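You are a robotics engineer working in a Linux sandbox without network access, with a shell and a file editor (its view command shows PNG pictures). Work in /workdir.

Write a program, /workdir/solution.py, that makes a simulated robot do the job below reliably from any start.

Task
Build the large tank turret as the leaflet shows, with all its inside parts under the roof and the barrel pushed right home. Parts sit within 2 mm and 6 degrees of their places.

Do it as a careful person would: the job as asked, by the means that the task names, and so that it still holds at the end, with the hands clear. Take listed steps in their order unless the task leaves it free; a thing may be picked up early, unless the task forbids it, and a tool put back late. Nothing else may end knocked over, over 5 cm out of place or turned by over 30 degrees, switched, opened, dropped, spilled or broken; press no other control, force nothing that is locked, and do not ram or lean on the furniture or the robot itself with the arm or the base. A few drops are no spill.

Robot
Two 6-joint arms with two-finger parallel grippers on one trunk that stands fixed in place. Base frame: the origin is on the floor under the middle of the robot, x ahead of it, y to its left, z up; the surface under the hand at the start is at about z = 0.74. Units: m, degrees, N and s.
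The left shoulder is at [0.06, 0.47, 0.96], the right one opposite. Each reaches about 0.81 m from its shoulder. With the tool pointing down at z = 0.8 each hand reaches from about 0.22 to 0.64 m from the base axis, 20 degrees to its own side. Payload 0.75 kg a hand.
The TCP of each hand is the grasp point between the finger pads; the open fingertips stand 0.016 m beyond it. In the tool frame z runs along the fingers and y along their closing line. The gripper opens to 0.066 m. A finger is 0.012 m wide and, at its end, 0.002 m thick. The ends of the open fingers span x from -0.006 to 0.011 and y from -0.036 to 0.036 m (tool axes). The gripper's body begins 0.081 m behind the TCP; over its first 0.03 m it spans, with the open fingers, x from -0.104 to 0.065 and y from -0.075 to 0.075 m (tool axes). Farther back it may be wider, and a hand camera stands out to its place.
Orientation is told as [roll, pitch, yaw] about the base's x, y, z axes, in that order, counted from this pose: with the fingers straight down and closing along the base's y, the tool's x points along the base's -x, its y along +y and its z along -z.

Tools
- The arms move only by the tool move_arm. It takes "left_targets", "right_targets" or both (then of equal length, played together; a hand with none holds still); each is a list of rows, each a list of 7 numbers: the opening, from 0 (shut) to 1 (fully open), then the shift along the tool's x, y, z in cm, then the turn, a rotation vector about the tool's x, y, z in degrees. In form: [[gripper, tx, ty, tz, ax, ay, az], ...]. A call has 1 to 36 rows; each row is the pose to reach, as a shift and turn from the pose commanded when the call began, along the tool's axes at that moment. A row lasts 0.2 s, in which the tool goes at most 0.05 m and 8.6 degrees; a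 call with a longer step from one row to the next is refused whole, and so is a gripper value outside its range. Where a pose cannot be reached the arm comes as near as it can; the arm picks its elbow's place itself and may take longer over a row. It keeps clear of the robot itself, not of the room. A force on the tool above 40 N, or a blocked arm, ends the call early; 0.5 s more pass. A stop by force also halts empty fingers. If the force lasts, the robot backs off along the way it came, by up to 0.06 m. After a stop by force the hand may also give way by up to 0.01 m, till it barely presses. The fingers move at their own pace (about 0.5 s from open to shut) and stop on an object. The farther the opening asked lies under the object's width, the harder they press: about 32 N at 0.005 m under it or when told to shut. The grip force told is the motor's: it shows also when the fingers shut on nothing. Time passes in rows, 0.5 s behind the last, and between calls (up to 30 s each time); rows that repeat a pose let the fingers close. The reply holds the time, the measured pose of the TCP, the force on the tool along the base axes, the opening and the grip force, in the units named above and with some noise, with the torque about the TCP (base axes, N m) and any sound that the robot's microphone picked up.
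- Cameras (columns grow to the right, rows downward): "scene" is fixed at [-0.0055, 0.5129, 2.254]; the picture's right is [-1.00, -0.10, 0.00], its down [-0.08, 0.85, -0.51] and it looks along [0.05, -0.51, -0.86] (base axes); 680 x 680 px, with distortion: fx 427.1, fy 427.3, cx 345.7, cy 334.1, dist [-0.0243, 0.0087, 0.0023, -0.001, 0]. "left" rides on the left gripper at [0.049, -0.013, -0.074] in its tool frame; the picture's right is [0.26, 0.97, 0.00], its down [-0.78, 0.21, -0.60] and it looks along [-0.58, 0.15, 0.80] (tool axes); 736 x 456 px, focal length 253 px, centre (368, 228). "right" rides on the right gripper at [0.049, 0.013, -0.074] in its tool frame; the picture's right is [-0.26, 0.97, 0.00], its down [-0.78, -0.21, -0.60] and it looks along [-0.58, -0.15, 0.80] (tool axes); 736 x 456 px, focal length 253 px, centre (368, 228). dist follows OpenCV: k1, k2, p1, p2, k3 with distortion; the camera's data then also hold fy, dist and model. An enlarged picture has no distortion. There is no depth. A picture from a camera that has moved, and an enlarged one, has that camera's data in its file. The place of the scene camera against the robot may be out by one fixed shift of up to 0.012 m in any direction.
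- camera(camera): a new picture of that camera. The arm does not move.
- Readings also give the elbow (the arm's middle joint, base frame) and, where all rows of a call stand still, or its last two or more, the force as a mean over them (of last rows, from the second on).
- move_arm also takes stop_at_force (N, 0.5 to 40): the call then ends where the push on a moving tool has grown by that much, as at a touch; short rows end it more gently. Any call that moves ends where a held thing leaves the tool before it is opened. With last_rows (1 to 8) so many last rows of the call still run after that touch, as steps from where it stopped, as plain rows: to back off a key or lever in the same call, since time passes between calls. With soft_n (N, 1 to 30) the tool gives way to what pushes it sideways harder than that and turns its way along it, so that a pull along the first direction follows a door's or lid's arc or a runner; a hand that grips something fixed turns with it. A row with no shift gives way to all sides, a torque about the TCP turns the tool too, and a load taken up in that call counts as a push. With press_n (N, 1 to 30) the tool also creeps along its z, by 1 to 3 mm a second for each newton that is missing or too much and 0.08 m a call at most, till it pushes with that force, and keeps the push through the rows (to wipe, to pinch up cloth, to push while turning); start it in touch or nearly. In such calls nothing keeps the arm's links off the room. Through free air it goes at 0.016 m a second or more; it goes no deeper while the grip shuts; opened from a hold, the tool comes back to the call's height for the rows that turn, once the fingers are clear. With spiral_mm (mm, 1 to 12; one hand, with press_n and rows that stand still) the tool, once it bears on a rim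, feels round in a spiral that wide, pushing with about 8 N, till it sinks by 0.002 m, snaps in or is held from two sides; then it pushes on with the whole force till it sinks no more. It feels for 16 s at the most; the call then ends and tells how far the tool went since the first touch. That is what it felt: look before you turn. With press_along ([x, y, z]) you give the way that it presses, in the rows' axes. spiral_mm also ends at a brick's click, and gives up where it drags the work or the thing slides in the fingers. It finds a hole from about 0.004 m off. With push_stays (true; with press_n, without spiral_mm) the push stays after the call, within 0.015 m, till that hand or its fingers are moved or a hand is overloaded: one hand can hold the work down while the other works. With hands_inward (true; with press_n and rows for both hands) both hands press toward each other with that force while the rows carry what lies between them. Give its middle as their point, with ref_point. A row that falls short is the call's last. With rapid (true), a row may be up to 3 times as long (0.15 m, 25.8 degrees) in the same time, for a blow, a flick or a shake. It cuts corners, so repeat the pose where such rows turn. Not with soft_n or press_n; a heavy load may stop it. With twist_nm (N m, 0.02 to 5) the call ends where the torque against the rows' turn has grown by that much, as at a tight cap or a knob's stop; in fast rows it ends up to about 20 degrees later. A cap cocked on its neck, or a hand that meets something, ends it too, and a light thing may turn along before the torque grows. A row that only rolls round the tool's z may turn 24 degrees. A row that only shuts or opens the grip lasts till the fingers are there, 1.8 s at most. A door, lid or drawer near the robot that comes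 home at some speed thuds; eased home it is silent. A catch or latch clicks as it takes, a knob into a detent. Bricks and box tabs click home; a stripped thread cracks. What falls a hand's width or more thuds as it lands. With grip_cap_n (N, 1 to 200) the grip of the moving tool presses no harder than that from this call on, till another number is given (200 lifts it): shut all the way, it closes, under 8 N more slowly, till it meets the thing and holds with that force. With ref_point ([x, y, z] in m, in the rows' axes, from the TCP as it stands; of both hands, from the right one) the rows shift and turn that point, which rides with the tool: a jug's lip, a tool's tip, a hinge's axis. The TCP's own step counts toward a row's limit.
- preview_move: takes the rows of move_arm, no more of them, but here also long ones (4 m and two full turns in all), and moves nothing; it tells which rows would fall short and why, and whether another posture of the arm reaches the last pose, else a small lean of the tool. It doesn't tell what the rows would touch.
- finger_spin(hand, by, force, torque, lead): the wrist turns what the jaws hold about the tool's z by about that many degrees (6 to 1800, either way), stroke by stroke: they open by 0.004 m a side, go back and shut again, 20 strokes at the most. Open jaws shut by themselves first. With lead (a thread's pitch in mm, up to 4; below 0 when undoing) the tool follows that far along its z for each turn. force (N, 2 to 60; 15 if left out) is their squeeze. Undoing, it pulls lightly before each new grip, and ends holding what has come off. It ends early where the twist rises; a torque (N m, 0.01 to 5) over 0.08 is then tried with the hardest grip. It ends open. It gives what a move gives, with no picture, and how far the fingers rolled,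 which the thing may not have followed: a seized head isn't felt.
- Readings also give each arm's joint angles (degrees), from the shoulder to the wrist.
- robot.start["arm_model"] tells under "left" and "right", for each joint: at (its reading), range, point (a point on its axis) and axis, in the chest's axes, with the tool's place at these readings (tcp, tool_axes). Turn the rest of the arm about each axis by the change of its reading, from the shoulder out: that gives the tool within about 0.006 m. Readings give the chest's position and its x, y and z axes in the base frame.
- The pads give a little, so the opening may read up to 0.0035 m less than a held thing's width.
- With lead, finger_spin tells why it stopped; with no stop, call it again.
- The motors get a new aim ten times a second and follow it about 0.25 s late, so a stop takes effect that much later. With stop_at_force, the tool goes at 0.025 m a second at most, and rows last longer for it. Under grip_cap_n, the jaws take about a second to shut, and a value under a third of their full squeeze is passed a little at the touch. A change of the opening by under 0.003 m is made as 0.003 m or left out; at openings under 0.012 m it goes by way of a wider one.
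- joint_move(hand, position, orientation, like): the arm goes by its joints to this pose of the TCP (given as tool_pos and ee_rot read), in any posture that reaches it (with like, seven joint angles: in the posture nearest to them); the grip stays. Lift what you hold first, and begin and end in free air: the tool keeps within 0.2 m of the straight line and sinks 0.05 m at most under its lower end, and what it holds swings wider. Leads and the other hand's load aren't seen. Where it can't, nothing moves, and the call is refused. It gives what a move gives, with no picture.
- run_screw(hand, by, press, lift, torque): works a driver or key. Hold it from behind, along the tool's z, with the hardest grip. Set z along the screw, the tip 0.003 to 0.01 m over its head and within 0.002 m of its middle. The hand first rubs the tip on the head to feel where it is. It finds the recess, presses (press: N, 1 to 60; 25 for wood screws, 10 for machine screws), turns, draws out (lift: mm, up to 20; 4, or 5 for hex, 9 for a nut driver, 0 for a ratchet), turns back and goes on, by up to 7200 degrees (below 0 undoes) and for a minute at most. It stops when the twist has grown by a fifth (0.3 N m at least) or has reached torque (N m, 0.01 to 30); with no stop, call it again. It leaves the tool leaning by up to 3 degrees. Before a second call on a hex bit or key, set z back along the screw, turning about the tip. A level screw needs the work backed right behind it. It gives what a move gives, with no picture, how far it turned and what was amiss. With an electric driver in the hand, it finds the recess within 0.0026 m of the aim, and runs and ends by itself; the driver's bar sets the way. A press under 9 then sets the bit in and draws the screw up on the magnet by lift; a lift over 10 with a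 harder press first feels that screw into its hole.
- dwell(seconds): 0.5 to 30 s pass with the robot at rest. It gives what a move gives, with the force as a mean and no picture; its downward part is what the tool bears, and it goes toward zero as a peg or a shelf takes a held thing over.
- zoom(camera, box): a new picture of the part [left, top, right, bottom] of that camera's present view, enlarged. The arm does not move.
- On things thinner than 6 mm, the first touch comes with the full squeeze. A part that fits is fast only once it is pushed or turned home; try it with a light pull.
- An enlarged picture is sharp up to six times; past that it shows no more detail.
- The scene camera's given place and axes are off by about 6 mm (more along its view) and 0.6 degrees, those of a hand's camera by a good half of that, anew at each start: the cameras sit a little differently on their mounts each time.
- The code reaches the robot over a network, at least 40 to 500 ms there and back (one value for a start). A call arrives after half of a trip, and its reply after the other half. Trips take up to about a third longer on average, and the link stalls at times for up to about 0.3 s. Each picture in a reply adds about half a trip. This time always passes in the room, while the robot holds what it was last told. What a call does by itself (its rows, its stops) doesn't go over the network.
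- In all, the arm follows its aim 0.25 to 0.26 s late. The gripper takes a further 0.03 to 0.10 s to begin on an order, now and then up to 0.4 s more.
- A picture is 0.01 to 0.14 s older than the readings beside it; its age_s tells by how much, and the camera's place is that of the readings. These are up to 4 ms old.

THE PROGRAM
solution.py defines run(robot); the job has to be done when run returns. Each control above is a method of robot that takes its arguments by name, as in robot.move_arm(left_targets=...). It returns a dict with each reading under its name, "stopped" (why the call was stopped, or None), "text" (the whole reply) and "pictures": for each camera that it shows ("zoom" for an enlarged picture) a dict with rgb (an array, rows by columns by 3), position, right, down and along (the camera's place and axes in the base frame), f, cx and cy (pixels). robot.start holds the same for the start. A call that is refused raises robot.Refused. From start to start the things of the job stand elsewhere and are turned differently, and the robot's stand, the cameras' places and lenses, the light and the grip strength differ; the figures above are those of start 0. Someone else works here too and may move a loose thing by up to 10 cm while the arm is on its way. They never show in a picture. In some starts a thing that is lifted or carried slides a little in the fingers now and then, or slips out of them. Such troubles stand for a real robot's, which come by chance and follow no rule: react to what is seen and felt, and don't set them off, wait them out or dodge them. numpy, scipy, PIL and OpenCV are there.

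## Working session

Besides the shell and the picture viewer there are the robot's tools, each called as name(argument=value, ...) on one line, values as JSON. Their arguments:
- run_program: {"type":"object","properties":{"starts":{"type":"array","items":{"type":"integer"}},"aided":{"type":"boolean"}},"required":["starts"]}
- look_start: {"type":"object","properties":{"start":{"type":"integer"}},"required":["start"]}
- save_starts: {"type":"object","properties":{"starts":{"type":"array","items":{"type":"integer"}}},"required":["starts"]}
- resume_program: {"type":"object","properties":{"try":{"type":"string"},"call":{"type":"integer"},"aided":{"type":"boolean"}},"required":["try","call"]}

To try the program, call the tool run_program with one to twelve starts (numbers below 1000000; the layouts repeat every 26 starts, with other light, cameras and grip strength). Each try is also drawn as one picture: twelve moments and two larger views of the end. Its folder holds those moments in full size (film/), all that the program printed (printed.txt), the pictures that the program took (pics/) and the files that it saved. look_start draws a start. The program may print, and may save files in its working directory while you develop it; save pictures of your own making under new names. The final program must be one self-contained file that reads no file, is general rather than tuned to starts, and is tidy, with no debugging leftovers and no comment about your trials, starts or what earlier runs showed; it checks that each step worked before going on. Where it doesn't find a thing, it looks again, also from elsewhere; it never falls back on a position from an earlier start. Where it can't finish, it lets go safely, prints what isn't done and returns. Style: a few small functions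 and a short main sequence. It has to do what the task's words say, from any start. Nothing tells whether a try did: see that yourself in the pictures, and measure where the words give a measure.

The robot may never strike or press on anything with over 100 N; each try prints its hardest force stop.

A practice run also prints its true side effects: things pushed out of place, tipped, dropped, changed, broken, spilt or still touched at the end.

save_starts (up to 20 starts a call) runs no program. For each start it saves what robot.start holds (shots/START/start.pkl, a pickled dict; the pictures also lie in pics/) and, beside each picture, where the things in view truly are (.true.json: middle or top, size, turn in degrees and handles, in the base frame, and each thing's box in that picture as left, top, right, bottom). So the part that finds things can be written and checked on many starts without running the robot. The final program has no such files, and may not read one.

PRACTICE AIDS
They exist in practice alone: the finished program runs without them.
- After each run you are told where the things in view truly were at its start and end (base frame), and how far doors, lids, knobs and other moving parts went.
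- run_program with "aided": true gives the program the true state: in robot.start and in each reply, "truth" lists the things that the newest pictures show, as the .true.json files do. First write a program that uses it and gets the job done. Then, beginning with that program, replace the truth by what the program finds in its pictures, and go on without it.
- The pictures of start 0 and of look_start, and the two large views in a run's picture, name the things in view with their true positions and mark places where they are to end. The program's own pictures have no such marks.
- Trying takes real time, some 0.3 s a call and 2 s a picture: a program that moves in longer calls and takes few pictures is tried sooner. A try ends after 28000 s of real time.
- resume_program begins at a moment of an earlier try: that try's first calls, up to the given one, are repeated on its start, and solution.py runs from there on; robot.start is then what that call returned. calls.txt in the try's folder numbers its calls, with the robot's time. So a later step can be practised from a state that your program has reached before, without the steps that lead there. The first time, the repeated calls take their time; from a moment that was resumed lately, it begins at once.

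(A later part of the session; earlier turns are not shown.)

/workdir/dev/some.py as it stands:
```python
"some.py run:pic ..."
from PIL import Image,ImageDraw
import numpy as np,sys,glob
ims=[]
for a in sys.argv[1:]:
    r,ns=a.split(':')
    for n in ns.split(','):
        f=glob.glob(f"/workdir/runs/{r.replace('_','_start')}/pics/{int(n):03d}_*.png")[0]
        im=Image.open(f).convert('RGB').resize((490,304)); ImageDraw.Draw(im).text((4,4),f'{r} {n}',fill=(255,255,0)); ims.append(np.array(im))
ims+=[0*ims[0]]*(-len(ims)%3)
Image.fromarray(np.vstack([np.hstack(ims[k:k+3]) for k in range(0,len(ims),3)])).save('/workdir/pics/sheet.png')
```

View /workdir/pics/preroof0.png

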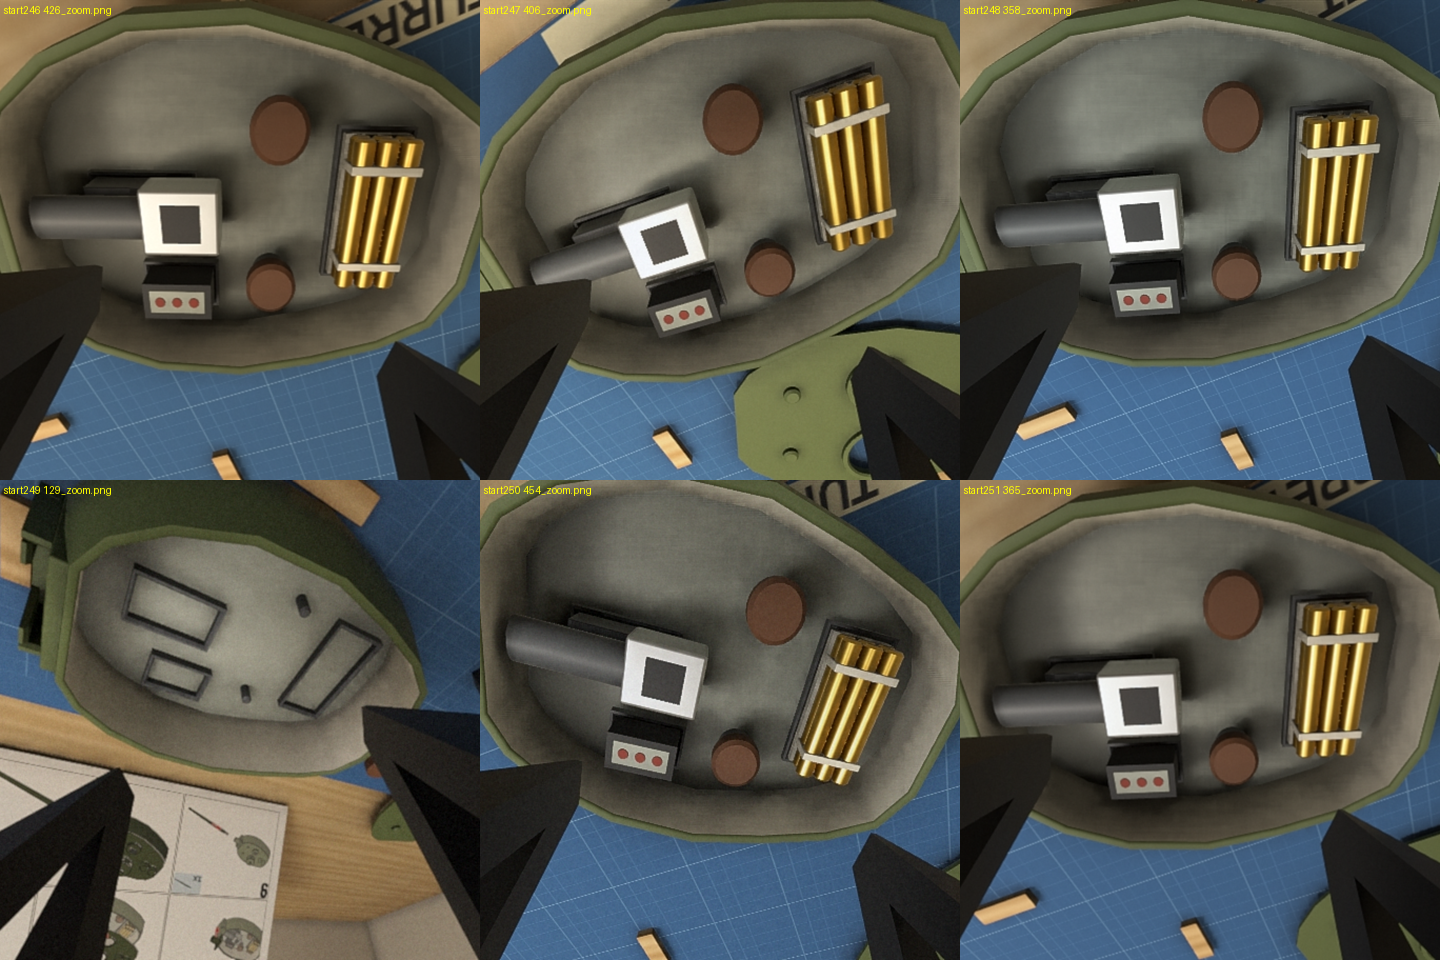

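View /workdir/pics/preroof1.png

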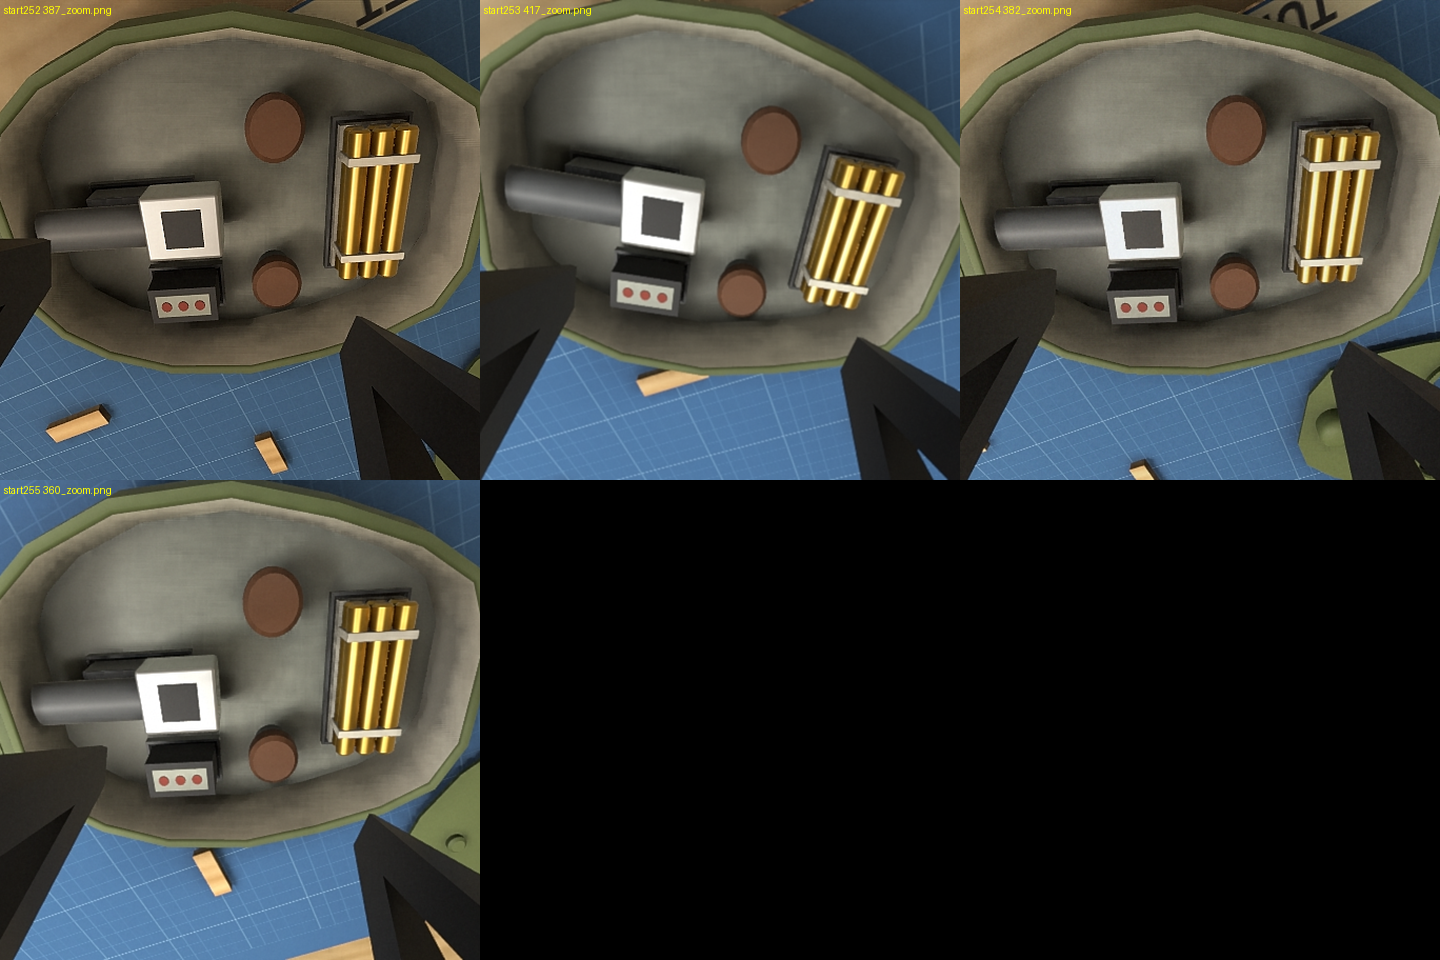

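View /workdir/pics/sheet.png

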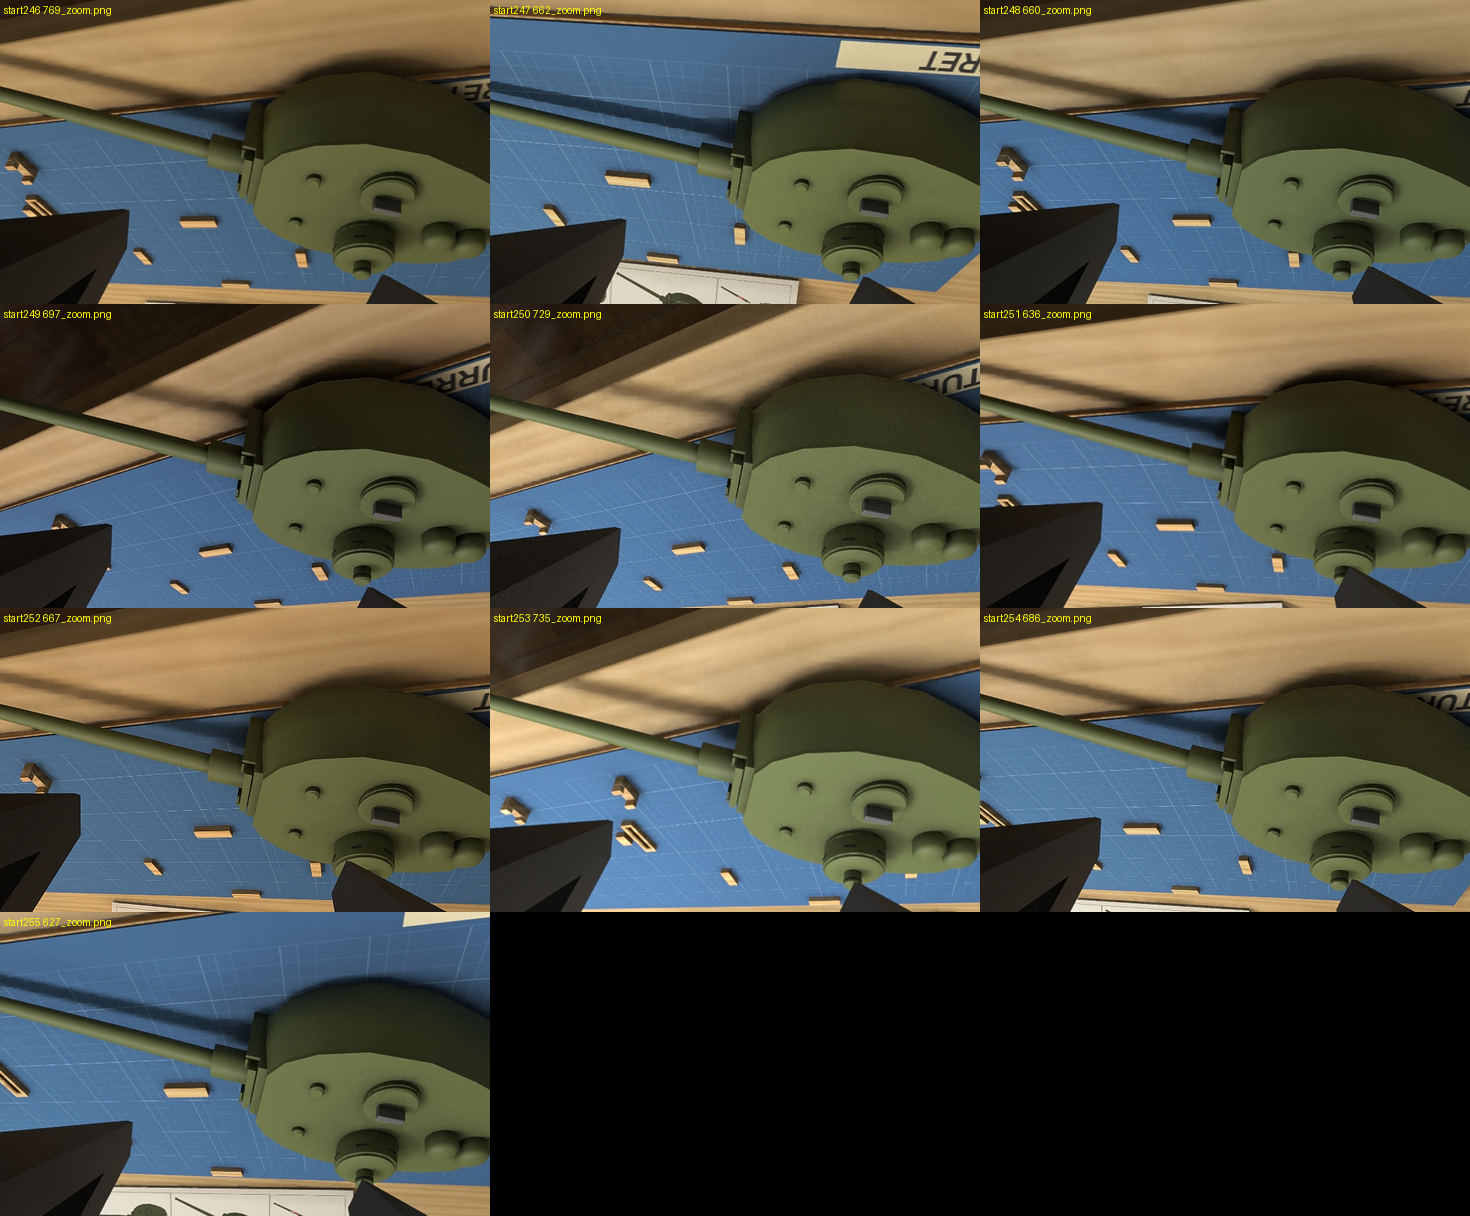

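```bash
cd /workdir; python3 dev/some.py 052_249:415 049_225:389 049_230:497 049_231:372 052_246:463,481,532,562,581
```

```text
(no output)
```

View /workdir/pics/sheet.png

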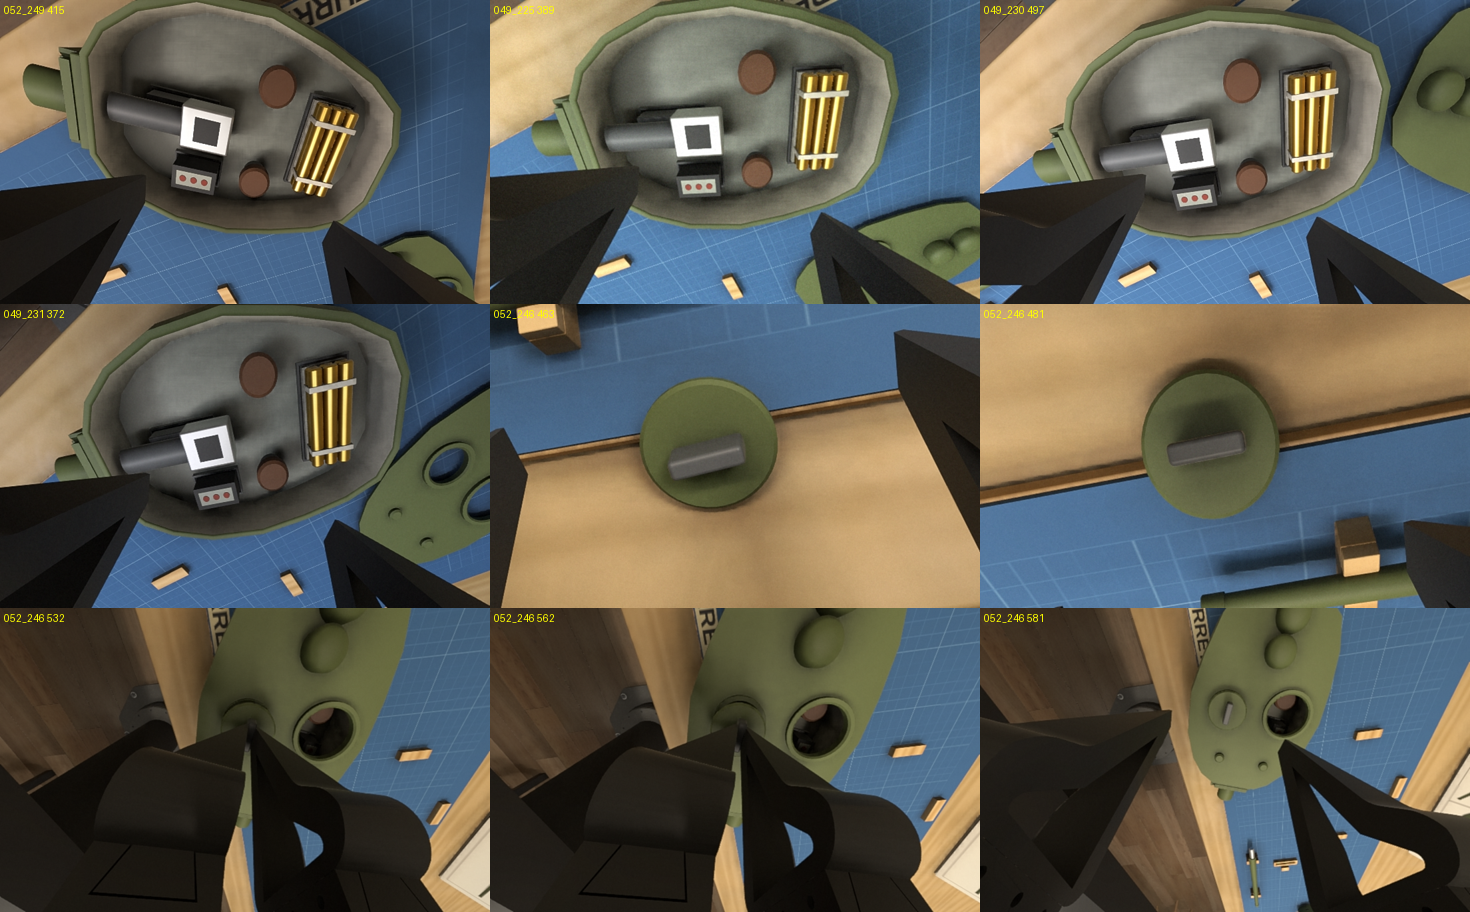

